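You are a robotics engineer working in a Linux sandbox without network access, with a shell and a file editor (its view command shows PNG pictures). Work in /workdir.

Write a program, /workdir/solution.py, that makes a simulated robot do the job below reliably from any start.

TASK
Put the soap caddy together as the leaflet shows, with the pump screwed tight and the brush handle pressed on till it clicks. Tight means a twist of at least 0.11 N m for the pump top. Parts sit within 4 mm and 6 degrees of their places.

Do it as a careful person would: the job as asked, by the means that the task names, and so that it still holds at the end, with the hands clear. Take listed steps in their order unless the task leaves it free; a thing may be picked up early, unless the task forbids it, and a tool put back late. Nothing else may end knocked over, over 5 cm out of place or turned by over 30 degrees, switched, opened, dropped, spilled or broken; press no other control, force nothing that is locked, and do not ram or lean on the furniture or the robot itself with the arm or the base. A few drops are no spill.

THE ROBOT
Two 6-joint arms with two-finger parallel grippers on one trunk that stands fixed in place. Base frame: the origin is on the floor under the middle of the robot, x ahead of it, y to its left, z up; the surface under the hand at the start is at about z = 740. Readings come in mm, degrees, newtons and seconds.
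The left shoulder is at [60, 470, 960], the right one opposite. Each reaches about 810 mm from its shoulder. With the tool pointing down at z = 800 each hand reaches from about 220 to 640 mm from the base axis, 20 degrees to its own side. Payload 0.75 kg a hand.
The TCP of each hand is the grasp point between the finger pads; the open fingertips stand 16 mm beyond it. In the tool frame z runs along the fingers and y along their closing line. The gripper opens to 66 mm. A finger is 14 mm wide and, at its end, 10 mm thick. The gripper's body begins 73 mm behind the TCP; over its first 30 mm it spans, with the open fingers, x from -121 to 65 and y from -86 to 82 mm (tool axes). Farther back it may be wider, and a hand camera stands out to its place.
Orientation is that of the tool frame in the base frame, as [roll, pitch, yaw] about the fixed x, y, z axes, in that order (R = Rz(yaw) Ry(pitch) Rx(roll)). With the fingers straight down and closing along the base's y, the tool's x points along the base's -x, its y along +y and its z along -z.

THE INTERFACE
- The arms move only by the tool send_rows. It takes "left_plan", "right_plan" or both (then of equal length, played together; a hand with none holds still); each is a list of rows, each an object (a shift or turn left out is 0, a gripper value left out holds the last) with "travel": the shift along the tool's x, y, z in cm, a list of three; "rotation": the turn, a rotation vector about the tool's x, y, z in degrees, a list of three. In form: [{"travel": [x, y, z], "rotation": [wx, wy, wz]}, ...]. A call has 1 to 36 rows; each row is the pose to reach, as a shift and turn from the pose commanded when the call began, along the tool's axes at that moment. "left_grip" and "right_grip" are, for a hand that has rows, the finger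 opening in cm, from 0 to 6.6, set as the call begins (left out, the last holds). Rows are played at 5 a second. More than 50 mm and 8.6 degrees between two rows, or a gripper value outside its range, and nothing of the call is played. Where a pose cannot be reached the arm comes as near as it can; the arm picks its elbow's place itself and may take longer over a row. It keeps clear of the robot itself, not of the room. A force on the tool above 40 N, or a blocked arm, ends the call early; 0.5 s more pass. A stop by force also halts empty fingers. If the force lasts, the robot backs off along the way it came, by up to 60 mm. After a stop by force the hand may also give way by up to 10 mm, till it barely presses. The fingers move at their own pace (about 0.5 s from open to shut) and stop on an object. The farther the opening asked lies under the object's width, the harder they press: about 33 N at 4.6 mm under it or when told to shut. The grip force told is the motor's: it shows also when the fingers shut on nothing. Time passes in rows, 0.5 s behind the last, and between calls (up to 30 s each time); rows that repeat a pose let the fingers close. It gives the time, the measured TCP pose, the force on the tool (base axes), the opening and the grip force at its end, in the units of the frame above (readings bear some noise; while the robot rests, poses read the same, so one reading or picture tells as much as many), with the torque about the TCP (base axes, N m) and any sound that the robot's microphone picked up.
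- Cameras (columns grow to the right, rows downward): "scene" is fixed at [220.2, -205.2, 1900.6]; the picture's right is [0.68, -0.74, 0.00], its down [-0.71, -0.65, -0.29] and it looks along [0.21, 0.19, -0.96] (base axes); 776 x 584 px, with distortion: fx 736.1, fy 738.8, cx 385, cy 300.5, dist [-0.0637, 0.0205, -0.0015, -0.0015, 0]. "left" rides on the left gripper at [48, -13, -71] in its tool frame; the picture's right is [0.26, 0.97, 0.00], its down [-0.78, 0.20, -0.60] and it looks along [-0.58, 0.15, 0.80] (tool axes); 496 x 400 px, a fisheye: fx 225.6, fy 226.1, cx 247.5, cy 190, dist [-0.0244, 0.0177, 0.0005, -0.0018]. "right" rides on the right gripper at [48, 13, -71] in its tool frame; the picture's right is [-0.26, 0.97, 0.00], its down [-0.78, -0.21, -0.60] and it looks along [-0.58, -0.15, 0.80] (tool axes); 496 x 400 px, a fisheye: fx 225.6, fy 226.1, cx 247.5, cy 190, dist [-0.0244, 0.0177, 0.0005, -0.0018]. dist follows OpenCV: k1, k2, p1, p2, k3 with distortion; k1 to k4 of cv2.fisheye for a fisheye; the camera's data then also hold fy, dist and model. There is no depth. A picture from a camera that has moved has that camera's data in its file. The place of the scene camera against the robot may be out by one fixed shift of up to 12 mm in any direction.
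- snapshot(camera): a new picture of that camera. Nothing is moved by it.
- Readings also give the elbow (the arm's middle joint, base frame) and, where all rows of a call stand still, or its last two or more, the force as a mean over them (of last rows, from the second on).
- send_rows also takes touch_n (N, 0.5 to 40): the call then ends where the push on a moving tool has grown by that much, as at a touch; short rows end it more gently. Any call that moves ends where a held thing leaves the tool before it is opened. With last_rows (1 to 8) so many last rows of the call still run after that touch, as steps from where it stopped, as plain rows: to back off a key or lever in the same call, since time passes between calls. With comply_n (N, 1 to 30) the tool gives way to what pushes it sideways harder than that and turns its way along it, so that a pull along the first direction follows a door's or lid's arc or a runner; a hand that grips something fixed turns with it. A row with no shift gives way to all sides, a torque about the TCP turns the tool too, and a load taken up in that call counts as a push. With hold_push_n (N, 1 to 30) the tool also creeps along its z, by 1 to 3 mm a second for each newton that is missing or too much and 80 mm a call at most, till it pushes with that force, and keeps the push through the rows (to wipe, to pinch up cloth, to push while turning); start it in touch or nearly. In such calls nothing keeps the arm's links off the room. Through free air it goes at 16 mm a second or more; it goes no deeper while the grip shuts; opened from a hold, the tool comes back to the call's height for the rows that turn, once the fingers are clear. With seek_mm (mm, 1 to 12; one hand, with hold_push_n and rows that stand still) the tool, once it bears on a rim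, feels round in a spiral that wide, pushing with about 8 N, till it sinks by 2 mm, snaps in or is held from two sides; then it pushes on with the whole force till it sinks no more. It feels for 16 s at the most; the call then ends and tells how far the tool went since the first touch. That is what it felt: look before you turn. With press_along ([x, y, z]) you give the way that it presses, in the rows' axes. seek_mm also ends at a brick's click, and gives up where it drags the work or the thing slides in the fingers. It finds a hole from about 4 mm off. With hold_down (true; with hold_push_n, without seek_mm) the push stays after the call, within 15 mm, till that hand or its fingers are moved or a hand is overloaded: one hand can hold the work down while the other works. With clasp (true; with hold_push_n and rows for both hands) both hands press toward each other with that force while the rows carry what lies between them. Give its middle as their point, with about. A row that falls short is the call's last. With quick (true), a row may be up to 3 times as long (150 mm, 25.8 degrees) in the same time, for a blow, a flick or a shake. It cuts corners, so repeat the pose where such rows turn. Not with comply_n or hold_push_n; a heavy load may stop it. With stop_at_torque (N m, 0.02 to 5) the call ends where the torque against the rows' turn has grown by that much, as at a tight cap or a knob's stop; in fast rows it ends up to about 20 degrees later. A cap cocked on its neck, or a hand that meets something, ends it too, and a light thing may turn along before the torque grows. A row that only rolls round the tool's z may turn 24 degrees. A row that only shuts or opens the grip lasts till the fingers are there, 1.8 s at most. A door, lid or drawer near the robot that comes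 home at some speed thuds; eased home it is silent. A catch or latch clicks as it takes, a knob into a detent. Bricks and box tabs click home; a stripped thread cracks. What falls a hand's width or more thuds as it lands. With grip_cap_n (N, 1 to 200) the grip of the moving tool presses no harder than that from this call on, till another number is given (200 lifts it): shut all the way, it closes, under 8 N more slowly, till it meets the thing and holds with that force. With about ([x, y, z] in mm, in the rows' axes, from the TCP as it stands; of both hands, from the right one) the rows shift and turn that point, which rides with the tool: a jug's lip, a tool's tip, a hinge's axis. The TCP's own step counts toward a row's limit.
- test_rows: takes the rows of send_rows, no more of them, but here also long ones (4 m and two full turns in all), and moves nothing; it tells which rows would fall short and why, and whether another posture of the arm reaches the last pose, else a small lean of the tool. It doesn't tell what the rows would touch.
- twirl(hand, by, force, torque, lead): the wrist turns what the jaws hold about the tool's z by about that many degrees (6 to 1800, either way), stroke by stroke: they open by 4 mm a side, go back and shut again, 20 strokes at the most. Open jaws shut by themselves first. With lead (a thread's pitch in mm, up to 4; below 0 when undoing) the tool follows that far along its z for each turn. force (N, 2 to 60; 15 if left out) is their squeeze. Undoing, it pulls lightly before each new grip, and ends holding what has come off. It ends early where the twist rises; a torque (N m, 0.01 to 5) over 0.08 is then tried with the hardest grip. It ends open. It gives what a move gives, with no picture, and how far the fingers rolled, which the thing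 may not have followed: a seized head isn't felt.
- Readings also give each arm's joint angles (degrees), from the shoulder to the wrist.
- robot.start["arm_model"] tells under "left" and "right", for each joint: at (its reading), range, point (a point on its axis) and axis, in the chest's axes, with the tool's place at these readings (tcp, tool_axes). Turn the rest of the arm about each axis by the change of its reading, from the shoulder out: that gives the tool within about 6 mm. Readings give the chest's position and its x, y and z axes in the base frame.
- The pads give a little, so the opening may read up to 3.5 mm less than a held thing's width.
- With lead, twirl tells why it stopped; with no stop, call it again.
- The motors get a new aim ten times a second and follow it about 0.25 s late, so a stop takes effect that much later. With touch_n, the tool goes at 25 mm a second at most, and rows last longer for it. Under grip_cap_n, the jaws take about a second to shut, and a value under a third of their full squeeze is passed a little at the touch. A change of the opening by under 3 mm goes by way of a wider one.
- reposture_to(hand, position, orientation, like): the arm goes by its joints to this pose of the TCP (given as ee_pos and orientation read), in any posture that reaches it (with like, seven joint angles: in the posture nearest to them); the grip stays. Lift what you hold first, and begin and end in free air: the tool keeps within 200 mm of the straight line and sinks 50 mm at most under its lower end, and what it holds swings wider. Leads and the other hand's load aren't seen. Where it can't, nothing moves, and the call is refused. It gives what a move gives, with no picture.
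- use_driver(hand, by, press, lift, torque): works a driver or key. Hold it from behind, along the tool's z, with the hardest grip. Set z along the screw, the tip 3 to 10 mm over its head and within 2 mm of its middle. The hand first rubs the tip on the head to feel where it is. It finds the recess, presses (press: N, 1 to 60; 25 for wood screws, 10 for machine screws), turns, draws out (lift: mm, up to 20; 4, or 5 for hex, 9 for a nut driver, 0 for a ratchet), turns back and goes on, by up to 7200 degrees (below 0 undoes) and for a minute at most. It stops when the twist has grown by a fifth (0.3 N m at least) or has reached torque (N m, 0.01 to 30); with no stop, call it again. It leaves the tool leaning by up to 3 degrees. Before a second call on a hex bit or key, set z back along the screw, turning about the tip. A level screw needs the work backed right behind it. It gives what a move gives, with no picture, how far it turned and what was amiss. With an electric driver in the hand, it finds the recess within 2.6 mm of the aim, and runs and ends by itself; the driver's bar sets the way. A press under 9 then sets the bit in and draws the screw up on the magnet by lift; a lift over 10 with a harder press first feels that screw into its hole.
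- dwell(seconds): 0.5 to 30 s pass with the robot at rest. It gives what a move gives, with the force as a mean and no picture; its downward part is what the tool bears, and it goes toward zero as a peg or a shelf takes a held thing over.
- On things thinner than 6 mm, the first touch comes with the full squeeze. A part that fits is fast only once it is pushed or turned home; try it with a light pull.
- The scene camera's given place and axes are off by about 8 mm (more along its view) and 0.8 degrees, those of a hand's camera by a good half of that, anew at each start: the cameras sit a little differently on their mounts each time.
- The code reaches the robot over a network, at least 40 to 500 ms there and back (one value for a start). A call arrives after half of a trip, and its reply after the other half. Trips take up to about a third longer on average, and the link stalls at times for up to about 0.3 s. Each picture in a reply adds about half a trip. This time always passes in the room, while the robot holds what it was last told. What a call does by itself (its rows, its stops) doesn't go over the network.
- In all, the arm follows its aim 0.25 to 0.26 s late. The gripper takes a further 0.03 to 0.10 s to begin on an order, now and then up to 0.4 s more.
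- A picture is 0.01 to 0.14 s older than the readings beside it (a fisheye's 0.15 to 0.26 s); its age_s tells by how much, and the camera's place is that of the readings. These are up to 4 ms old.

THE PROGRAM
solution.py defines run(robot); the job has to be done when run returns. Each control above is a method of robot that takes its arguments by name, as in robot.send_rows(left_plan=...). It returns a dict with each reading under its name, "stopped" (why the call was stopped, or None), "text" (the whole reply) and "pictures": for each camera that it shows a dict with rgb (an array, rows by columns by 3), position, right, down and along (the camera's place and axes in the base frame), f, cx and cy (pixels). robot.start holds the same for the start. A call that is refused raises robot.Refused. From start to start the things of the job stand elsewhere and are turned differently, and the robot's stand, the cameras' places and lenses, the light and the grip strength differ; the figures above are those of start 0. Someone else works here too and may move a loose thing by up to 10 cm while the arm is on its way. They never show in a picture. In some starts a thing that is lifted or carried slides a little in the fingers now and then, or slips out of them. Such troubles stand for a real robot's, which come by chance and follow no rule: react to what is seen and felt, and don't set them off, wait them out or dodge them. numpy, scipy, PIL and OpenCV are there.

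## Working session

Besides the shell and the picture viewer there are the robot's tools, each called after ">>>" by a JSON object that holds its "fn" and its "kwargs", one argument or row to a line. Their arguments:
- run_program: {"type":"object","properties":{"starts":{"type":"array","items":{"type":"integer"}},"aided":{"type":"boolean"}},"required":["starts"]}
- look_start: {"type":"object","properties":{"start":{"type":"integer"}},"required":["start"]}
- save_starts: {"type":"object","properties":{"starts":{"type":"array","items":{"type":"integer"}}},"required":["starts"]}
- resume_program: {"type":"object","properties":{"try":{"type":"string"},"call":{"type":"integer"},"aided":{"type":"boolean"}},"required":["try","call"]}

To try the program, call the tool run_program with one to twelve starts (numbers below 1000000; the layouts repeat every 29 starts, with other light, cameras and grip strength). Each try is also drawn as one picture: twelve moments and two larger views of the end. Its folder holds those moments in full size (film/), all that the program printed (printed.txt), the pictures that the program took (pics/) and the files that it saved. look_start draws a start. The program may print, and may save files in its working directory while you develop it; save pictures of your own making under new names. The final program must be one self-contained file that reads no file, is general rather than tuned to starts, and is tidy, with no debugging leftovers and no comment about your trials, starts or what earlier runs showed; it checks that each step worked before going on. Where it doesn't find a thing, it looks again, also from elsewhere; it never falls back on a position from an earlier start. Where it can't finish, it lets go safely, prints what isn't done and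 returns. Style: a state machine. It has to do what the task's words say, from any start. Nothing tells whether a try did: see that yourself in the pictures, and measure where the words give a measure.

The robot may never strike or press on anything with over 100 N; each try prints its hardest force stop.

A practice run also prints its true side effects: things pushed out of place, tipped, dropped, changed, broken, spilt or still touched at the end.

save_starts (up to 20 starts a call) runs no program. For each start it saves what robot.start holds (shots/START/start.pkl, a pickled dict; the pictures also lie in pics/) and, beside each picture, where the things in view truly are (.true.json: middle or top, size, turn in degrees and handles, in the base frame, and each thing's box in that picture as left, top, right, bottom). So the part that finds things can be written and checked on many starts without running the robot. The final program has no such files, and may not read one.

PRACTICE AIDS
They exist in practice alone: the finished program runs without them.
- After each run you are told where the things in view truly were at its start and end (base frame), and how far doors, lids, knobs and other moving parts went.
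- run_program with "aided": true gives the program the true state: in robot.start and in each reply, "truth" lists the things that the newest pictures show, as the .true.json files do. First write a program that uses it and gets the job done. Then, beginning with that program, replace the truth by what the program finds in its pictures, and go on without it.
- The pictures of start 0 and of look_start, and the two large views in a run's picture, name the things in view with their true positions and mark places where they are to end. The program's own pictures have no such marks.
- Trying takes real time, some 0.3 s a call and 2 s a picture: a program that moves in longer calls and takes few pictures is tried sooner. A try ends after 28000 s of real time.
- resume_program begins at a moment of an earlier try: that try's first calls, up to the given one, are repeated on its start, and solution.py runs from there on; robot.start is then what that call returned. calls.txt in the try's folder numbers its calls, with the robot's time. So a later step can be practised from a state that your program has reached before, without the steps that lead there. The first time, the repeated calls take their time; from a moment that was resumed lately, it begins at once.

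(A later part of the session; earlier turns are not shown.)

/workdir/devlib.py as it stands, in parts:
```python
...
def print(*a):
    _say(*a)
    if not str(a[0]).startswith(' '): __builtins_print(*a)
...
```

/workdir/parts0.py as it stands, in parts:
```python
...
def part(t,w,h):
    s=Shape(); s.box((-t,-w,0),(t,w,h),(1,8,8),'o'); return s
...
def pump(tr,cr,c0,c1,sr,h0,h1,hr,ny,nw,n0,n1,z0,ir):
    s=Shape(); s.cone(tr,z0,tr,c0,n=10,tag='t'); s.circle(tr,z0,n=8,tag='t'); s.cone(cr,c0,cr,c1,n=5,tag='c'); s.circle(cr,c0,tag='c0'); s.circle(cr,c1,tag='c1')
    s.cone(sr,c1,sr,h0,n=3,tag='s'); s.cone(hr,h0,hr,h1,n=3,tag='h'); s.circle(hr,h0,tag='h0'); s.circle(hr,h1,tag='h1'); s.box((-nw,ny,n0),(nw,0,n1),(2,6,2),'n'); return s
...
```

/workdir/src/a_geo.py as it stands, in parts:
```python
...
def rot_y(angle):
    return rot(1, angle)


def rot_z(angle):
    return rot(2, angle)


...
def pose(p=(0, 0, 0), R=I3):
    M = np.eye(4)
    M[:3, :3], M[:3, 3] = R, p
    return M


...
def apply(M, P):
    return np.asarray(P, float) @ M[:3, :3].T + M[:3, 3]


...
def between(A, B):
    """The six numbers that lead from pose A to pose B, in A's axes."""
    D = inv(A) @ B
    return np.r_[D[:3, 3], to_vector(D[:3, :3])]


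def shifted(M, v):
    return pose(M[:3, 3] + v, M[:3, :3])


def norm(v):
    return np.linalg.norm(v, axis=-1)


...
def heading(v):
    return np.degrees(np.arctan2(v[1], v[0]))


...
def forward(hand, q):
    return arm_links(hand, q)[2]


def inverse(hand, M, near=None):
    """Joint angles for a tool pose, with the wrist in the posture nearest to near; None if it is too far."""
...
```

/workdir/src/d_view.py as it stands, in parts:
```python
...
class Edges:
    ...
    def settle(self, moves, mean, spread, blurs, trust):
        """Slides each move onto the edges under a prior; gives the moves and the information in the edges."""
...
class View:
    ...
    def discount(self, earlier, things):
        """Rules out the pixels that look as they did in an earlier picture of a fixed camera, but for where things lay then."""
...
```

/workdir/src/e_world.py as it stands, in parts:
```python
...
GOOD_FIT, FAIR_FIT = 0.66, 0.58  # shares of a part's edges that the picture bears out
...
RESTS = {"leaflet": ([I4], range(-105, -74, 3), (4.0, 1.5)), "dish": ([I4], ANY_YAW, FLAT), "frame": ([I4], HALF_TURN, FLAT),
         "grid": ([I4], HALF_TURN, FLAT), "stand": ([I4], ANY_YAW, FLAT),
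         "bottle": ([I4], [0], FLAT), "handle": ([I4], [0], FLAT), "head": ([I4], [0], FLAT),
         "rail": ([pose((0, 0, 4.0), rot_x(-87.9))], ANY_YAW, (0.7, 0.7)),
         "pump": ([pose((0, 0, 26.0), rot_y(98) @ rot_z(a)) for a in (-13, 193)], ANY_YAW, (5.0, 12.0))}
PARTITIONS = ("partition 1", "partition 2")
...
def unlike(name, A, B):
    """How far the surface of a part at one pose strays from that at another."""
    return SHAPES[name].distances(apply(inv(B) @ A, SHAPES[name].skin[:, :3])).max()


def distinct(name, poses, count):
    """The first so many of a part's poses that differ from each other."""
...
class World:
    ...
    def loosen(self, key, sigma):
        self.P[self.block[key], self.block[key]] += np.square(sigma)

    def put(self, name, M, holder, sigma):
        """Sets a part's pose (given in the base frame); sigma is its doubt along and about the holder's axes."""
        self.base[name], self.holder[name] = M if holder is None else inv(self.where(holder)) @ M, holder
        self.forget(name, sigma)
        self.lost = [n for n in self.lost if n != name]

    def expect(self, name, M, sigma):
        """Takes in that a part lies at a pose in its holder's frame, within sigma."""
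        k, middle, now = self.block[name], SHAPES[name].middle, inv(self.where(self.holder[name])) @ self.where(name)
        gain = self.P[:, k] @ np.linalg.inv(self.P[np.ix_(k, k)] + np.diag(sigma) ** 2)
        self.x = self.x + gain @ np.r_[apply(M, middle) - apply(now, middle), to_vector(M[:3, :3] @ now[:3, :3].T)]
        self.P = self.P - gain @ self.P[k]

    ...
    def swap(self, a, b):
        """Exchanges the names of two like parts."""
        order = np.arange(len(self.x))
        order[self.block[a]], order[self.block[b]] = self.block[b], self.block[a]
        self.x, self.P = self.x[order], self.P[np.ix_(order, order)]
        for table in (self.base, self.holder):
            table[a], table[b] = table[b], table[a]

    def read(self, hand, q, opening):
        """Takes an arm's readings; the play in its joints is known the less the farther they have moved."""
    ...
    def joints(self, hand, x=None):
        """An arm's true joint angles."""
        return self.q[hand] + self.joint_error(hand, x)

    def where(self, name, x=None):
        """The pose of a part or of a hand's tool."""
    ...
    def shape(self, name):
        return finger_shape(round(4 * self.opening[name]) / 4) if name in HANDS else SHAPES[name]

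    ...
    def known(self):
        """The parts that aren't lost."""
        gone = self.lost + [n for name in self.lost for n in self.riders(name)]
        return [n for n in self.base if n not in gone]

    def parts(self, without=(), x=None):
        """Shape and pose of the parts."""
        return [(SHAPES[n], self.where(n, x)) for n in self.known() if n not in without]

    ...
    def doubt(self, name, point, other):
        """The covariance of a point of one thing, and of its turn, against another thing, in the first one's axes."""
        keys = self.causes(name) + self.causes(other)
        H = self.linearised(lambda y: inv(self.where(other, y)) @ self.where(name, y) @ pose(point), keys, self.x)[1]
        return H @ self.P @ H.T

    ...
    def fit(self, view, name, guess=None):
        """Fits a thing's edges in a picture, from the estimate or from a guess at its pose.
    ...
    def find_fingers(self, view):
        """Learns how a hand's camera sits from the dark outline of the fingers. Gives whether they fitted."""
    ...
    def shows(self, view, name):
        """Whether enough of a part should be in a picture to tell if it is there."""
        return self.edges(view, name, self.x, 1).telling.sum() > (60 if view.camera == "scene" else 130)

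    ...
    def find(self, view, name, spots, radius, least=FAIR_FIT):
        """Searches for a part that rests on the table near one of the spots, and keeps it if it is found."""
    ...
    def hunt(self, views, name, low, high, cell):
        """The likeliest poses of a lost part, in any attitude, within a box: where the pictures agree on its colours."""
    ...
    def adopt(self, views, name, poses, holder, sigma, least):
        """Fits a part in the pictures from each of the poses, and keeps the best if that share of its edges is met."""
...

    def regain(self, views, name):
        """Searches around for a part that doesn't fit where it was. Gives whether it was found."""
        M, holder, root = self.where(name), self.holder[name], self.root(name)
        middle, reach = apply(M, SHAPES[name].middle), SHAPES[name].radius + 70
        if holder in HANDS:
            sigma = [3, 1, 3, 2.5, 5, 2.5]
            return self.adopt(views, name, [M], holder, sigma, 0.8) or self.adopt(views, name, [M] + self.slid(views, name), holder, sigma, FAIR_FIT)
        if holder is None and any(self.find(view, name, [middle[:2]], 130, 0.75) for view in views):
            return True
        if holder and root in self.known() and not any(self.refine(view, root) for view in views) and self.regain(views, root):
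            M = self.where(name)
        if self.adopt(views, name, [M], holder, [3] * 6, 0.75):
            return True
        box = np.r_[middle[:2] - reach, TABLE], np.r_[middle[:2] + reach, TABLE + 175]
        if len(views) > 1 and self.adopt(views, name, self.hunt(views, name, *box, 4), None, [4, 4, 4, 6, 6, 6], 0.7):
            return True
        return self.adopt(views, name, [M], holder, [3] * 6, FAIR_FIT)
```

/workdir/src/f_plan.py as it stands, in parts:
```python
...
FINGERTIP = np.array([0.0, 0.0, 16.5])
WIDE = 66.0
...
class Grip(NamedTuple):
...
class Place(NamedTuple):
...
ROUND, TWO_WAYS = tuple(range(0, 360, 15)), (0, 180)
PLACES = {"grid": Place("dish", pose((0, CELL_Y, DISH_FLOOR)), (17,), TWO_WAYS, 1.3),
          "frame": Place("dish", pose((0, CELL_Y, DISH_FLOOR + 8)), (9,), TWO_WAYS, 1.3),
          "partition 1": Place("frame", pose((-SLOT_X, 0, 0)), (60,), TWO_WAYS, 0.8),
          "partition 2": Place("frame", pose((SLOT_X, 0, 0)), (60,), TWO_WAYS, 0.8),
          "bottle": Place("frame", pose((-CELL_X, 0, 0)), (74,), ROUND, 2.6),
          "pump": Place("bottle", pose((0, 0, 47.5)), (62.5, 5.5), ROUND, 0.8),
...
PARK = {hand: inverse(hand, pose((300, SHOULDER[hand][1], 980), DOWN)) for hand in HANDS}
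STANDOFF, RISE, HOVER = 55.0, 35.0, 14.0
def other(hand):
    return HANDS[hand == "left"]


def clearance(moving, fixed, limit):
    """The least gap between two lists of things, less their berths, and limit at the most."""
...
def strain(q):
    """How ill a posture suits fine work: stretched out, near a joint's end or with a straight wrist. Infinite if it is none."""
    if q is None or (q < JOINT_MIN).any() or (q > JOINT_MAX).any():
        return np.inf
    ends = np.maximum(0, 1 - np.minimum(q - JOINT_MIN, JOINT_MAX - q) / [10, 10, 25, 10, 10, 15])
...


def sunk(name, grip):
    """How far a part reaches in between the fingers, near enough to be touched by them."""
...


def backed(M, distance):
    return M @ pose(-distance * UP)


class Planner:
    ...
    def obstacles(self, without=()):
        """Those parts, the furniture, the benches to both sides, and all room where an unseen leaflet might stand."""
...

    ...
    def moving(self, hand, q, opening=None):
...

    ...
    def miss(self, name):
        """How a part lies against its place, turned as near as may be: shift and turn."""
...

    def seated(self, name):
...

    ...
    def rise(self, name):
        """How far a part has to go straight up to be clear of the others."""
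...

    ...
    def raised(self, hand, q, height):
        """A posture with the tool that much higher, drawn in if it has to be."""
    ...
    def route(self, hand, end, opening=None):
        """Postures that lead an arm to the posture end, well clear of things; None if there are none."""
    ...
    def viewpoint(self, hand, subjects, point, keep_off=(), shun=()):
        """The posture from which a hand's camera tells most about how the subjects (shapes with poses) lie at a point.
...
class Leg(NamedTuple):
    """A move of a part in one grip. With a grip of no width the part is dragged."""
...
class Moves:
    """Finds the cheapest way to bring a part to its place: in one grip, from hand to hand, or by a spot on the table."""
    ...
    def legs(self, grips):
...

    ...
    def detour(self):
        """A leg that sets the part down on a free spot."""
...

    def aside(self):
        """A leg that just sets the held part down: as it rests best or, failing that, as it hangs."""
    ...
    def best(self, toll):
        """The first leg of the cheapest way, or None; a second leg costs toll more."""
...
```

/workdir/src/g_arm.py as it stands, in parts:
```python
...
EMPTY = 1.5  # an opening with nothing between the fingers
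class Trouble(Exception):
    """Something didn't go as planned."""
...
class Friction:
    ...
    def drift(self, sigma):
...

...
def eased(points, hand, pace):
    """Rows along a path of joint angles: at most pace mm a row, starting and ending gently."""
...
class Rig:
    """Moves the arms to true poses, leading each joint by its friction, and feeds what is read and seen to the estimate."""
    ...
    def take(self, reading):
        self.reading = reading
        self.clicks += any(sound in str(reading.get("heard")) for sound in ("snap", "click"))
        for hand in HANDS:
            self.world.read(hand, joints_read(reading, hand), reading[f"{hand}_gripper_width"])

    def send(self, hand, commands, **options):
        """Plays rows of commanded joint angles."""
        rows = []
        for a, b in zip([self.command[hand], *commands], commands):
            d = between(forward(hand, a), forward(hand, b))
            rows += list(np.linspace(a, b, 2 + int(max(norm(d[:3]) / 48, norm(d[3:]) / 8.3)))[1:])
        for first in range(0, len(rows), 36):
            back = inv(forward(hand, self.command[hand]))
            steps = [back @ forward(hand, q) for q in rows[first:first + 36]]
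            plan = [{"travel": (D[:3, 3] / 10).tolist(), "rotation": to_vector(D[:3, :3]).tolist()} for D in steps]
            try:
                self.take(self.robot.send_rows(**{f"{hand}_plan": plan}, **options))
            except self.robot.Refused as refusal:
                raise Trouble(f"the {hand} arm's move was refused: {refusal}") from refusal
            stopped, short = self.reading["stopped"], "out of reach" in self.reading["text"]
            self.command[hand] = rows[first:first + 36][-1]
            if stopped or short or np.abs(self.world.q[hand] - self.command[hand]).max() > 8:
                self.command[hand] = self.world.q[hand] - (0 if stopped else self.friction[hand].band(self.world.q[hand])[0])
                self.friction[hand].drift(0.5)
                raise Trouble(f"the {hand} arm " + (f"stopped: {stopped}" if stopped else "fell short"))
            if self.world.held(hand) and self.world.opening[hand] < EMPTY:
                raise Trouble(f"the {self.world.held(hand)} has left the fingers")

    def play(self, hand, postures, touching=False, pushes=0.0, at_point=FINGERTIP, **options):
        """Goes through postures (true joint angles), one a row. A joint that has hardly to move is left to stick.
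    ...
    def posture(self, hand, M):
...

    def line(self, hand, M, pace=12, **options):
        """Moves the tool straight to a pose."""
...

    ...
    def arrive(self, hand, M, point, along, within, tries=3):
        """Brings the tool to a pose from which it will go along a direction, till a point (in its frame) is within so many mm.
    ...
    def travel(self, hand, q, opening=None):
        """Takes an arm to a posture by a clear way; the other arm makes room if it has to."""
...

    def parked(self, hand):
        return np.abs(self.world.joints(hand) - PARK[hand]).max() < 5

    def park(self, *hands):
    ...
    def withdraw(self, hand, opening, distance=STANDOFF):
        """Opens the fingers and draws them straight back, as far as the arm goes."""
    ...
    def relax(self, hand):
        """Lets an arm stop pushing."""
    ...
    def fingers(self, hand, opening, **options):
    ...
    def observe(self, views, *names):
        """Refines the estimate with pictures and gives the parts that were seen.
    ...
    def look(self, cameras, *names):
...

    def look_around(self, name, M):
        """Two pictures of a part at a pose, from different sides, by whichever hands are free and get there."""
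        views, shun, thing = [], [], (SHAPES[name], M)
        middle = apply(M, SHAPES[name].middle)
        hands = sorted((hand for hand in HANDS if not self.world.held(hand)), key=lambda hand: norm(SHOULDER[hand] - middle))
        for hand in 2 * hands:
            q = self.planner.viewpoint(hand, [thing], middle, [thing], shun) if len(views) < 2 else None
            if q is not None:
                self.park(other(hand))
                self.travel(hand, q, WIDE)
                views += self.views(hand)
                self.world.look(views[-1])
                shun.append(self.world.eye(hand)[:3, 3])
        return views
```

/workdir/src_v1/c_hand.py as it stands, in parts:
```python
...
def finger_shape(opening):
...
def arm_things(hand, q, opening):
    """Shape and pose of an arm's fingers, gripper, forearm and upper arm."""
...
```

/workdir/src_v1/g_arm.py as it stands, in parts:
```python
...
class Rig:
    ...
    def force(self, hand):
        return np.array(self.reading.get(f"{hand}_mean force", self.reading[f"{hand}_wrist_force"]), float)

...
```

```bash
cd /workdir && python - <<'E'
s=open('src/g_arm.py').read()
a=s.index('    def look_around(')
s=s[:a]+'''    def look_around(self, name, M, shun):
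        """Pictures of a part at a pose by the free hands, from postures unlike those in shun, to which they are added."""
        middle, cameras, keep_off = apply(M, SHAPES[name].middle), [], [(SHAPES[name], M)]
        for hand in sorted(HANDS, key=lambda hand: norm(SHOULDER[hand] - middle)):
            q = None if self.world.held(hand) else self.planner.viewpoint(hand, keep_off[-1:], middle, keep_off, shun)
            if q is not None and (not cameras or self.planner.route(hand, q, WIDE)):
                self.travel(hand, q, WIDE)
                cameras.append(hand)
                shun.append(q)
            if hand in cameras or self.world.held(hand):
                keep_off = self.planner.moving(hand, self.world.joints(hand)) + keep_off
        return self.views(*cameras)
'''
open('src/g_arm.py','w').write(s)
E
cat > src/h_job.py <<'E'
from g_arm import *
# ---------------------------------------------------------------- the job

TABLE_SPOTS = [np.array([x, y]) for x in (330, 510, 690) for y in (-340, -170, 0, 170, 340)]
LEAFLET_SPOTS = [np.array([x, y]) for x in (700, 820) for y in (-160, -40, 80, 200)]
WORKSPACE = np.array([220.0, -430, TABLE]), np.array([780.0, 430, TABLE + 150])
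CALIBRATION = ((400, 190, 960, -35, 0), (420, 90, 930, 25, -20), (400, 170, 920, -90, 15))  # x, y, z, yaw, lean
COLLAR_GRIP, OVER_NOZZLE, PITCH, PUMP_HOME = 76.0, 47.0, 3.0, 41.0
SCREW_PUSH, TIGHT_READING, DRAG_PUSH = 21.0, 0.15, 8.0
MOST_TROUBLES, MOST_LEGS, MOST_STROKES = 24, 10, 20


class Stuck(Exception):
    """No way is left to go on with the job."""


class Job:
    """The state machine. Each state is a method that gives the next state, or None at the end.

    survey, calibrate: find the parts and the errors of the arms
    choose:            take up the next step of the leaflet once the last one is seen to be done
    approach, grip, lift, carry, watch, insert, release, check: move one part (drag and put_back are side ways)
    wind, stroke, face: screw the pump tight
    recover, seek:     get the hands free after trouble and find what was lost
    inspect, finish:   look the caddy over, clear the hands and tell what isn't done
    """

    def __init__(self, robot):
        self.rig = Rig(robot)
        self.world, self.planner = self.rig.world, self.rig.planner
        self.todo, self.failed, self.legs = list(PLACES), [], dict.fromkeys(SHAPES, 0)
        self.name = self.leg = self.origin = self.first_sight = None
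        self.troubles = self.clicks = self.strokes = self.tight_strokes = self.inspections = 0

    def run(self, state):
        while state:
            try:
                state = state()
            except Trouble as trouble:
                print(f"In {state.__name__}: {trouble}"[:160])
                self.troubles += 1
                state = self.recover if self.troubles < MOST_TROUBLES else self.finish
            except Stuck as reason:
                print(f"Giving up: {reason}")
                state = self.finish

    # -- helpers

    @property
    def hand(self):
        return self.leg.hand

    def grip_pose(self):
        """Where the tool is to grip the part."""
        return self.world.where(self.name) @ self.leg.grip.tool

    def held_grip(self):
        """The grip as it has turned out."""
        return self.leg.grip._replace(tool=inv(self.world.where(self.name)) @ self.world.where(self.hand))

    def goal(self):
        """Where the part is to end; a round one may stay turned as it is."""
        goal = self.planner.goal(self.leg.place)
        if self.leg.place.turns == ROUND:
            return goal @ pose(R=rot_z(heading(goal[:3, :3].T @ self.world.where(self.name)[:3, 0])))
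        return goal

    def over(self, goal, height):
        """The tool's pose that holds the part so high over a goal."""
        return shifted(goal, height * UP) @ self.held_grip().tool

    def height(self):
        """How high the part is over its goal."""
        return between(self.goal(), self.world.where(self.name))[2]

    def sense(self):
        """Looks at the part and at what takes it, which may have shifted in its own guides."""
        holder = self.leg.place.holder
        if holder is None:
            return self.rig.look([self.hand], self.name)
        if holder in PLACES:
            self.world.loosen(holder, np.array([1, 1, 0.1, 0.3, 0.3, 0.3]) * PLACES[holder].play / 4)
        return self.rig.look((self.hand, other(self.hand)), holder, self.name)

    def review(self, scene):
        """Follows the things on the table that the scene camera doesn't see in their places any more."""
        world = self.world
        for name in world.known():
            if world.holder[name] is None and name != "leaflet" and world.shows(scene, name):
                share = world.fit(scene, name)[0]
                print("   review", name, round(share, 2)) if share < 0.7 else None  # DEV
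                if share < GOOD_FIT and world.find(scene, name, [apply(world.where(name), SHAPES[name].middle)[:2]], 130, 0.8):
                    print(f"The {name} has moved.")

    def plan(self):
        """The next leg for the part, or for one that lies on it."""
        world, planner, name = self.world, self.planner, self.name
        toll = 3 + 2 * self.legs[name]
        if world.holder[name] in HANDS:
            moves = Moves(planner, name, self.failed)
            return (moves.best(toll) if name == self.todo[0] else moves.detour()) or moves.aside()
        above = [(SHAPES[name], shifted(world.where(name), 10 * UP))]
        for n in self.todo[1:]:
            if world.holder[n] is None and world.where(n)[2, 3] > world.where(name)[2, 3] + 4 \
                    and clearance(above, [(SHAPES[n], world.where(n))], 3) < 3:
                self.name = n
                return Moves(planner, n, self.failed).detour()
        leg = Moves(planner, name, self.failed).best(toll)
        if name == PARTITIONS[0] and all(world.holder[n] == "stand" for n in PARTITIONS):
            world.swap(*PARTITIONS)
            swapped = Moves(planner, name, self.failed).best(toll)
            if swapped and (not leg or swapped.cost < leg.cost):
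                return swapped
            world.swap(*PARTITIONS)
        return leg

    # -- states: finding the parts

    def survey(self):
        rig, world = self.rig, self.world
        for hand in HANDS:
            rig.play(hand, eased([world.joints(hand), PARK[hand]], hand, 30), **{f"{hand}_grip": WIDE / 10})
        scene, = rig.views("scene")
        world.find(scene, "leaflet", LEAFLET_SPOTS, 75, 0.8)
        for name in RESTS:
            if name not in ("leaflet", *PARTITIONS) and not world.find(scene, name, TABLE_SPOTS, 95, 0.72):
                world.lost.append(name)
        self.first_sight = scene, world.parts()
        corners = np.vstack([self.planner.area * 0.2 + 0.8 * self.planner.area.mean(0)]
                            + [apply(M, shape.corners)[:, :2] for shape, M in world.parts(["leaflet"])])
        self.planner.area = np.array([corners.min(0), corners.max(0)])
        return self.calibrate

    def calibrate(self):
        """Shows each hand's camera the table from a few sides, which tells how its arm's readings are off."""
        rig, world = self.rig, self.world
        for hand, side in zip(HANDS, (1, -1)):
            mounted = False
            for x, y, z, yaw, lean in CALIBRATION:
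                rig.travel(hand, inverse(hand, pose((x, side * y, z), rot_z(side * yaw) @ rot_y(lean) @ DOWN)))
                view, = rig.views(hand)
                mounted = mounted or world.find_fingers(view)
                rig.observe([view])
            rig.park(hand)
        return self.choose

    def seek(self):
        """Searches for a lost part from above, and then with the hands' cameras around the likeliest spots."""
        rig, world = self.rig, self.world
        self.name = name = world.lost[0]
        rig.park(*HANDS)
        scene, = rig.views("scene")
        self.review(scene)
        guesses, shun = [], []
        if name in world.base:
            guesses.append(world.where(name))
            scene.discount(*self.first_sight)
        guesses = world.hunt([scene], name, *WORKSPACE, 5)[:2] + guesses
        if world.find(scene, name, TABLE_SPOTS, 95):
            guesses.insert(0, world.where(name))
            world.lost.insert(0, name)
        for M in 2 * distinct(name, guesses, 4):
            views = rig.look_around(name, M, shun)
            rig.observe(views)
            if world.search_around([scene] + views, name, M):
                return self.choose
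        raise Stuck(f"the {name} isn't to be found")

    # -- states: moving a part

    def choose(self):
        world, planner = self.world, self.planner
        if world.lost:
            return self.seek
        if not self.todo:
            return self.inspect
        held = world.held("left") or world.held("right")
        self.name, self.leg = held or self.todo[0], None
        if not held and planner.seated(self.name):
            planner.settle(self.name)
            if self.name == "pump":
                return self.wind
            self.todo.pop(0)
            return self.choose
        if not held:
            self.review(*self.rig.views("scene"))
        self.leg = self.plan()
        self.legs[self.name] += 1
        if not self.leg or self.legs[self.name] > MOST_LEGS:
            raise Stuck(f"no way is left to move the {self.name}")
        return self.carry if held else self.approach

    def approach(self):
        """Brings the hand before the part, looking at it from above, from the standoff and from close by."""
        rig, world, name, hand, grip = self.rig, self.world, self.name, self.hand, self.leg.grip
        planned = world.where(name)
        world.loosen(name, [1.5, 1.5, 0.3, 0.3, 0.3, 1])
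        for distance, height in ((STANDOFF, 60), (STANDOFF, 0), (sunk(name, grip) + 8, 0)):
            M = backed(self.grip_pose(), distance)
            q = inverse(hand, M)
            if height:
                q = None if q is None or world.holder[name] in HANDS else self.planner.raised(hand, q, height)
                if q is None or clearance(arm_things(hand, q, WIDE)[:3], self.planner.obstacles(), 10) < 10:
                    continue
                rig.travel(hand, q, WIDE)
            elif distance == STANDOFF:
                rig.travel(hand, q, grip.opening)
            else:
                rig.line(hand, M)
            rig.look([hand], name)
            if unlike(name, planned, world.where(name)) > 15:
                print(f"The {name} has moved.")
                return self.choose
        return self.grip

    def grip(self):
        """Closes the fingers on the part; a hand that held it out lets go."""
        rig, world, name, hand, grip = self.rig, self.world, self.name, self.hand, self.leg.grip
        M, holder = self.grip_pose(), world.holder[name]
        rig.arrive(hand, backed(M, sunk(name, grip) + 4), FINGERTIP, M[:3, 2], 1.0)
        over_table = apply(M, finger_shape(grip.opening).corners)[:, 2].min() - TABLE
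        rig.line(hand, shifted(M, -(over_table + 1.5) * UP) if over_table < 3 else M, 6, touching=True)
        if grip.width == 0:
            return self.drag
        width = rig.fingers(hand, 0)
        print("  width", width, "of", grip.width, between(M, world.where(hand)))  # DEV
        if not max(EMPTY, grip.width - 5) < width < grip.width + 3:
            raise Trouble(f"the fingers missed the {name}")
        off = apply(inv(M), apply(world.where(hand), FINGERTIP))[1] * M[:3, 1]
        self.origin, self.clicks = shifted(world.where(name), off), rig.clicks
        world.put(name, self.origin, hand, [1.5, 0.7, 1.5, 1.5, 2, 1.5])
        rig.friction[hand].drift(0.15)
        if holder in HANDS:
            rig.withdraw(holder, min(WIDE, world.opening[holder] + 13))
            self.origin = None
        elif holder == "stand":
            world.loosen(holder, [2, 2, 0.3, 0.3, 0.3, 2])
        return self.lift

    def drag(self):
        """Slides the part over the table under the fingertips."""
        rig, world, name, hand = self.rig, self.world, self.name, self.hand
        start, end = world.where(hand), self.over(self.leg.place.seat, 0)
        rig.press(hand, shifted(start, -UP), DRAG_PUSH, FINGERTIP)
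        rig.line(hand, end, 6, touching=True, pushes=DRAG_PUSH)
        world.put(name, self.leg.place.seat, None, [15, 15, 0.2, 0.2, 0.2, 8])
        rig.withdraw(hand, self.leg.grip.opening)
        return self.check

    def lift(self):
        """Lifts the part clear and looks how it hangs in the fingers."""
        rig, world, name, hand = self.rig, self.world, self.name, self.hand
        if self.origin is not None:
            rig.line(hand, shifted(world.where(hand), self.planner.rise(name) * UP), 8)
        rig.look([hand], name)
        grip = self.held_grip()
        print("  slid", between(inv(self.leg.grip.tool), inv(grip.tool)), "sunk", sunk(name, grip), sunk(name, self.leg.grip))  # DEV
        if self.origin is not None and sunk(name, grip) < min(8, sunk(name, self.leg.grip) - 4):
            print(f"The {name} has slid to the fingertips.")
            return self.put_back
        return self.choose if norm(between(self.leg.grip.tool, grip.tool)) > 7 else self.carry

    def put_back(self):
        self.rig.line(self.hand, self.over(self.origin, 0), 6, touching=True)
        self.leg = self.leg._replace(place=Place(None, self.origin))
        return self.release

    def carry(self):
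        rig, place, hand = self.rig, self.leg.place, self.hand
        q = inverse(hand, self.over(self.planner.goal(place), 0 if self.leg.then else place.entry + HOVER))
        rig.travel(hand, q if q is None or self.leg.then else self.planner.raised(hand, q, 25))
        self.world.loosen(self.name, [2, 0.3, 3, 0.5, 2, 0.5])
        if self.leg.then:
            rig.look([hand], self.name)
            self.leg = self.leg.then
            return self.approach
        return self.watch if place.holder else self.insert

    def watch(self):
        """The free hand takes a place from which it sees the part go in."""
        world, place, hand, watcher = self.world, self.leg.place, self.hand, other(self.hand)
        goal = self.planner.goal(place)
        poses = [self.over(goal, h) for h in (*place.gates, 0, place.entry + HOVER)] + [backed(self.over(goal, 0), STANDOFF)]
        postures = [q for q in (inverse(hand, M) for M in poses) if q is not None] + [world.joints(hand)]
        keep_off = [thing for q in postures for thing in arm_things(hand, q, self.leg.grip.opening)[:3]]
        keep_off.append((SHAPES[self.name], world.where(self.name)))
        subjects = [(SHAPES[self.name], shifted(goal, (place.gates[-1] + 4) * UP)), (SHAPES[place.holder], world.where(place.holder))]
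        shun = []
        for _ in range(3):
            q = self.planner.viewpoint(watcher, subjects, goal[:3, 3] + place.entry * UP, keep_off, shun)
            if q is None or self.planner.route(watcher, q, WIDE):
                break
            shun.append(q)
        self.rig.travel(watcher, PARK[watcher] if q is None or len(shun) == 3 else q, WIDE)
        return self.insert

    def insert(self):
        """Lines the part up over each of its guides and lowers it; where it catches, it is lifted and lined up anew."""
        rig, world, name, hand, place = self.rig, self.world, self.name, self.hand, self.leg.place
        self.sense()
        rig.travel(hand, inverse(hand, self.over(self.planner.goal(place), place.entry + HOVER - 4)))
        for gate in place.gates:
            for _ in range(4):
                foot = apply(inv(self.held_grip().tool), (place.entry - gate) * UP)
                rig.arrive(hand, self.over(self.goal(), gate + 5), foot, -UP, 1.5, 1)
                if name not in self.sense():
                    raise Trouble(f"the {name} isn't to be seen")
                print("  hover", self.planner.miss(name), np.sqrt(np.diag(world.doubt(name, (0, 0, 0), place.holder))))  # DEV
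                rig.arrive(hand, self.over(self.goal(), gate + 3), foot, -UP, 0.6, 4)
                print("  settled", self.planner.miss(name))  # DEV
                rig.line(hand, self.over(self.goal(), gate - 7), 3, touching=True)
                print("  entered", self.planner.miss(name))  # DEV
                if self.height() < gate - 2:
                    break
                world.loosen(name, [0.5, 0.3, 0.5, 0.5, 1.5, 0.5])
            else:
                raise Trouble(f"the {name} doesn't go in")
        rig.line(hand, self.over(self.goal(), 0), 6, touching=True)
        return self.press

    def press(self):
        """Presses the part home. The handle has to click, and then it sets the brush in the middle of its cell."""
        rig, world, name, hand, place = self.rig, self.world, self.name, self.hand, self.leg.place
        for push in (place.push, place.push + 7):
            rig.press(hand, shifted(world.where(hand), -UP), push, inv(self.held_grip().tool)[:3, 3])
            if place.holder is None:
                return self.release
            world.loosen(name, [0.5, 0.3, 0.5, 0.5, 1, 0.5])
            self.sense()
            print("  pressed", self.planner.miss(name), rig.reading[hand + "_wrist_force"], rig.clicks)  # DEV
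            if name == "handle" and rig.clicks > self.clicks:
                off = (self.planner.goal(PLACES["head"]) - world.where(name))[:3, 3] * [1, 1, 0]
                if norm(off) > 1.5:
                    rig.line(hand, shifted(world.where(hand), off + UP), 2, touching=True)
                world.put("head", world.where(name) @ inv(place.seat), "frame", [1, 1, 1, 1, 1, 1])
                return self.release
            if self.planner.seated(name) and (name != "handle" or push > place.push):
                return self.release
        raise Trouble(f"the {name} doesn't go home")

    def release(self):
        self.rig.relax(self.hand)
        self.world.put(self.name, self.world.where(self.name), self.leg.place.holder, [1, 1, 0.7, 1, 1, 1])
        self.rig.withdraw(self.hand, self.leg.grip.opening)
        return self.check

    def check(self):
        self.sense()
        print("  placed", self.name, self.planner.miss(self.name))  # DEV
        return self.choose

    # -- states: screwing the pump on

    def over_collar(self, hand, height, roll):
        """The posture with the tool upright, so high over where it grips the pump's collar, and the wrist at that roll."""
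        q = inverse(hand, pose(apply(self.world.where("pump"), (COLLAR_GRIP + height) * UP), DOWN))
        return None if q is None else np.r_[q[:5], roll]

    def first_roll(self):
        """The roll that has the nozzle between the fingers, with the wrist wound back."""
        tool = forward(self.hand, self.over_collar(self.hand, 0, 0))
        return np.clip(heading(tool[:3, :3].T @ self.world.where("pump")[:3, 1]) % 180 - 180, -155, -25)

    def take_collar(self):
        rig, hand, roll = self.rig, self.hand, self.first_roll()
        way = [self.world.joints(hand)] + [self.over_collar(hand, h, roll) for h in (OVER_NOZZLE, OVER_NOZZLE / 2, 0)]
        if any(q is None for q in way):
            raise Trouble(f"the {hand} arm doesn't reach the pump")
        rig.play(hand, eased(way, hand, 34), **{f"{hand}_grip": self.leg.grip.opening / 10})
        rig.arrive(hand, forward(hand, way[-1]), np.zeros(3), -UP, 2.0)
        if abs(rig.fingers(hand, 0) - self.leg.grip.width) > 4:
            raise Trouble("the fingers missed the pump's collar")

    def leave_collar(self, turned, sunk):
        world = self.world
        world.put("pump", world.where("pump") @ pose(-sunk * UP, rot_z(-turned)), "bottle", [0.5, 0.5, 1.5, 0.5, 0.5, 6])
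        world.loosen("bottle", [1, 1, 0.1, 0.1, 0.1, 0.1])
        self.rig.withdraw(self.hand, self.leg.grip.opening, OVER_NOZZLE)
        self.rig.look([self.hand], "pump")

    def wind(self):
        """Brings the hand that suits best over the pump."""
        cost, hand = min((strain(self.over_collar(hand, OVER_NOZZLE, 0)), hand) for hand in HANDS)
        if cost == np.inf:
            raise Stuck("no hand gets over the pump")
        self.leg = Leg(cost, hand, Grip(I4, 29.0, 48.0, 0), PLACES["pump"])
        self.rig.park(other(hand))
        self.rig.travel(hand, self.over_collar(hand, OVER_NOZZLE, self.first_roll()), WIDE)
        self.rig.look([hand], "pump")
        return self.stroke if self.tight_strokes < 2 else self.face

    def stroke(self):
        """Half a turn of the pump. The hand bears down, so that the bottle stands still till the thread is tight."""
        rig, world, hand = self.rig, self.world, self.hand
        self.strokes += 1
        if self.strokes > MOST_STROKES:
            raise Stuck("the pump doesn't get tight")
        self.take_collar()
        start, twists = world.joints(hand), []
        down = (rig.posture(hand, shifted(world.where(hand), -PITCH / 2 * UP)) - start) * [1, 1, 1, 1, 1, 0]
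        for rows in np.array_split(np.linspace(0, 1, 24), 3):
            rig.play(hand, start + rows[:, None] * (down + [0, 0, 0, 0, 0, 180]), True, SCREW_PUSH * np.minimum(0.4 + 10 * rows, 1), np.zeros(3))
            twists.append(rig.reading[f"{hand}_moment"][2])
        stiff = np.mean(twists[1:]) > TIGHT_READING
        self.leave_collar(180, 0 if stiff else PITCH / 2)
        height = between(world.where("bottle"), world.where("pump"))[2]
        print("  twists", twists, rig.reading[hand + "_wrist_force"], between(world.where("bottle"), world.where("pump")))  # DEV
        if height < PUMP_HOME:
            self.tight_strokes += 1 if stiff else 0.4
        return self.stroke if self.tight_strokes < 2 else self.face

    def face(self):
        """Turns the bottle by its pump till the nozzle points to the front, and sets it in the middle of its cell."""
        rig, world, hand = self.rig, self.world, self.hand
        for _ in range(6):
            goal = self.planner.goal(PLACES["bottle"])
            turn = (heading(world.where("pump")[:3, 0]) - heading(goal[:3, 0]) + 20) % 360 - 20
            off = (goal - world.where("bottle"))[:3, 3] * [1, 1, 0]
            print("  face", turn, off)  # DEV
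            if abs(turn) < 3 and norm(off) < 1.5:
                break
            self.take_collar()
            turn = min(turn, 160 - world.joints(hand)[5])
            end = rig.posture(hand, shifted(world.where(hand), off))
            rig.play(hand, eased([world.joints(hand), end + [0, 0, 0, 0, 0, turn]], hand, 34), True)
            world.put("bottle", shifted(world.where("bottle"), off), "frame", [1, 1, 0.3, 0.3, 0.3, 1])
            self.leave_collar(turn, 0)
        self.todo.remove("pump")
        return self.choose

    # -- states: trouble and the end

    def let_go(self, hand):
        """Sets down what a hand holds: on a free spot if there is a way to one, else where it is."""
        rig, world, name = self.rig, self.world, self.world.held(hand)
        leg = Moves(self.planner, name, []).aside()
        try:
            if leg:
                rig.travel(hand, inverse(hand, shifted(leg.place.seat, RISE * UP) @ leg.grip.tool))
            drop = next((d for d in range(250) if clearance([(SHAPES[name], shifted(world.where(name), -d * UP))], self.planner.obstacles(), 1) < 1), 0)
            rig.line(hand, shifted(world.where(hand), -(drop + 1) * UP), 6, touching=True)
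        finally:
            world.lose(name)
            rig.withdraw(hand, min(WIDE, world.opening[hand] + 13))

    def recover(self):
        """Gets the hands clear of whatever they met; a part that has left the fingers is lost."""
        rig, world = self.rig, self.world
        self.failed += [self.leg] if self.leg else []
        for hand in HANDS:
            name = world.held(hand)
            if name and rig.gripping(hand) and name not in world.lost:
                if name == "handle" and rig.clicks > self.clicks:
                    return self.release
                self.rise_clear(hand, name)
            elif name and world.opening[hand] > EMPTY:
                self.let_go(hand)
            elif name or self.leg and hand == self.hand and not rig.parked(hand):
                if name:
                    world.lose(name)
                rig.withdraw(hand, max(self.leg.grip.opening, world.opening[hand]), 40)
        return self.choose

    def rise_clear(self, hand, name):
        """Lifts a held part out of what it touches, and looks at it."""
        rig, world = self.rig, self.world
        if clearance([(SHAPES[name], world.where(name))], self.planner.obstacles(), 8) < 8:
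            rig.line(hand, forward(hand, self.planner.raised(hand, world.joints(hand), self.planner.rise(name))), 6, touching=True)
        world.loosen(name, [2, 0.5, 2, 1.5, 3, 1.5])
        rig.look([hand], name)

    def inspect(self):
        """Looks the caddy over; what isn't in its place is done again."""
        rig, world = self.rig, self.world
        self.inspections += 1
        shown = [name for name in PLACES if name not in ("grid", "head")]
        for name in shown:
            world.loosen(name, [0.7, 0.7, 0.3, 0.5, 0.5, 0.5])
        rig.observe(rig.look_around("bottle", world.where("bottle"), []), *shown)
        self.todo = [name for name in PLACES if not self.planner.seated(name)]
        print("  inspect", {n: self.planner.miss(n) for n in PLACES})  # DEV
        return self.choose if self.todo and self.inspections < 3 else self.finish

    def finish(self):
        for hand in HANDS:
            try:
                if self.world.held(hand):
                    self.let_go(hand)
                self.rig.park(hand)
            except Trouble as trouble:
                print(f"In finish: {trouble}")
        print(f"Not done: {', '.join(self.todo)}." if self.todo else "The soap caddy is together.")


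def run(robot):
    job = Job(robot)
    job.run(job.survey)
E
python - <<'E'
s=open('/workdir/src/e_world.py').read()
s=s.replace('''    def expect(self, name''','''    def lose(self, name):
        """Enters a part as lost near where it was last."""
        self.put(name, self.where(name), None, [5] * 6)
        self.lost.append(name)

    def expect(self, name''')
s=s.replace('''    def regain(self, views, name):''','''    def search_around(self, views, name, M):
        """Searches for a part in any attitude around a pose. Gives whether it was found."""
        middle, reach = apply(M, SHAPES[name].middle)[:2], SHAPES[name].radius + 70
        poses = self.hunt(views, name, np.r_[middle - reach, TABLE], np.r_[middle + reach, TABLE + 175], 4)
        return len(views) > 1 and self.adopt(views, name, [M] + poses, None, [4, 4, 4, 6, 6, 6], 0.68)

    def regain(self, views, name):''')
s=s.replace('''        middle, reach = apply(M, SHAPES[name].middle), SHAPES[name].radius + 70
        if holder in HANDS:''','''        if holder in HANDS:''')
s=s.replace('any(self.find(view, name, [middle[:2]], 130, 0.75) for view in views)','any(self.find(view, name, [apply(M, SHAPES[name].middle)[:2]], 130, 0.75) for view in views)')
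a=s.index('        if self.adopt(views, name, [M], holder, [3] * 6, 0.75):')
s=s[:a]+'''        return self.adopt(views, name, [M], holder, [3] * 6, 0.75) or len(views) > 1 and self.search_around(views, name, M) \\
            or self.adopt(views, name, [M], holder, [3] * 6, FAIR_FIT)
'''
s=s.replace('return len(views) > 1 and self.adopt(views, name, [M] + poses','return self.adopt(views, name, [M] + poses')
open('/workdir/src/e_world.py','w').write(s)
s=open('/workdir/src/g_arm.py').read()
s=s.replace('''            if self.world.held(hand) and self.world.opening[hand] < EMPTY:
''','''            if self.world.held(hand) and not self.gripping(hand):
''')
s=s.replace('''    def parked(self, hand):''','''    def gripping(self, hand):
        return self.world.opening[hand] > EMPTY

    def parked(self, hand):''')
open('/workdir/src/g_arm.py','w').write(s)
E
```

```text
(no output)
```

```bash
cd /workdir; ls; ls src; wc -l src/*.py devlib.py; cat mk.sh
```

```text
__pycache__
ba.py
ba0.pkl
ba1.pkl
ba2.pkl
ba2.py
ba3.pkl
ba3.py
ba4.pkl
bav.py
cpix.pkl
cpix2.pkl
cs2.py
cs3.py
cstat.pkl
cstat.py
dev.json
devlib.py
dump.py
dv.py
e1.py
e2.py
e3.py
exp1.py
exp2.py
exp3.py
exp4.py
explib.py
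fing.pkl
fing.py
fing2.py
geo.py
jc.py
kin.py
ks.py
mdl.py
mk.sh
mont.py
ov.py
ov2.py
parts0.py
pics
rd.py
runs
shots
show.py
solution.py
src
src_v1
st.py
start0
t.py
t1.py
t10.py
t11.py
t12.py
t2.py
t3.py
t4.py
t5.py
t6.py
t7.py
t8.py
t9.py
tf.py
tp.py
tp2.py
tp3.py
v
vd.py
vd1.pkl
vd2.pkl
vd2.py
a_geo.py
b_shape.py
c_hand.py
d_view.py
e_world.py
f_plan.py
g_arm.py
h_job.py
   173 src/a_geo.py
   268 src/b_shape.py
    48 src/c_hand.py
   224 src/d_view.py
   454 src/e_world.py
   525 src/f_plan.py
   249 src/g_arm.py
   497 src/h_job.py
    67 devlib.py
  2505 total
#!/bin/bash
# usage: mk.sh extra files...   builds solution.py from src
cd /workdir; cat src/[a-z]_*.py | grep -v '^from [a-z]_[a-z]* import \*' > solution.py; for f in "$@"; do cat $f >> solution.py; done; python -m py_compile solution.py
```

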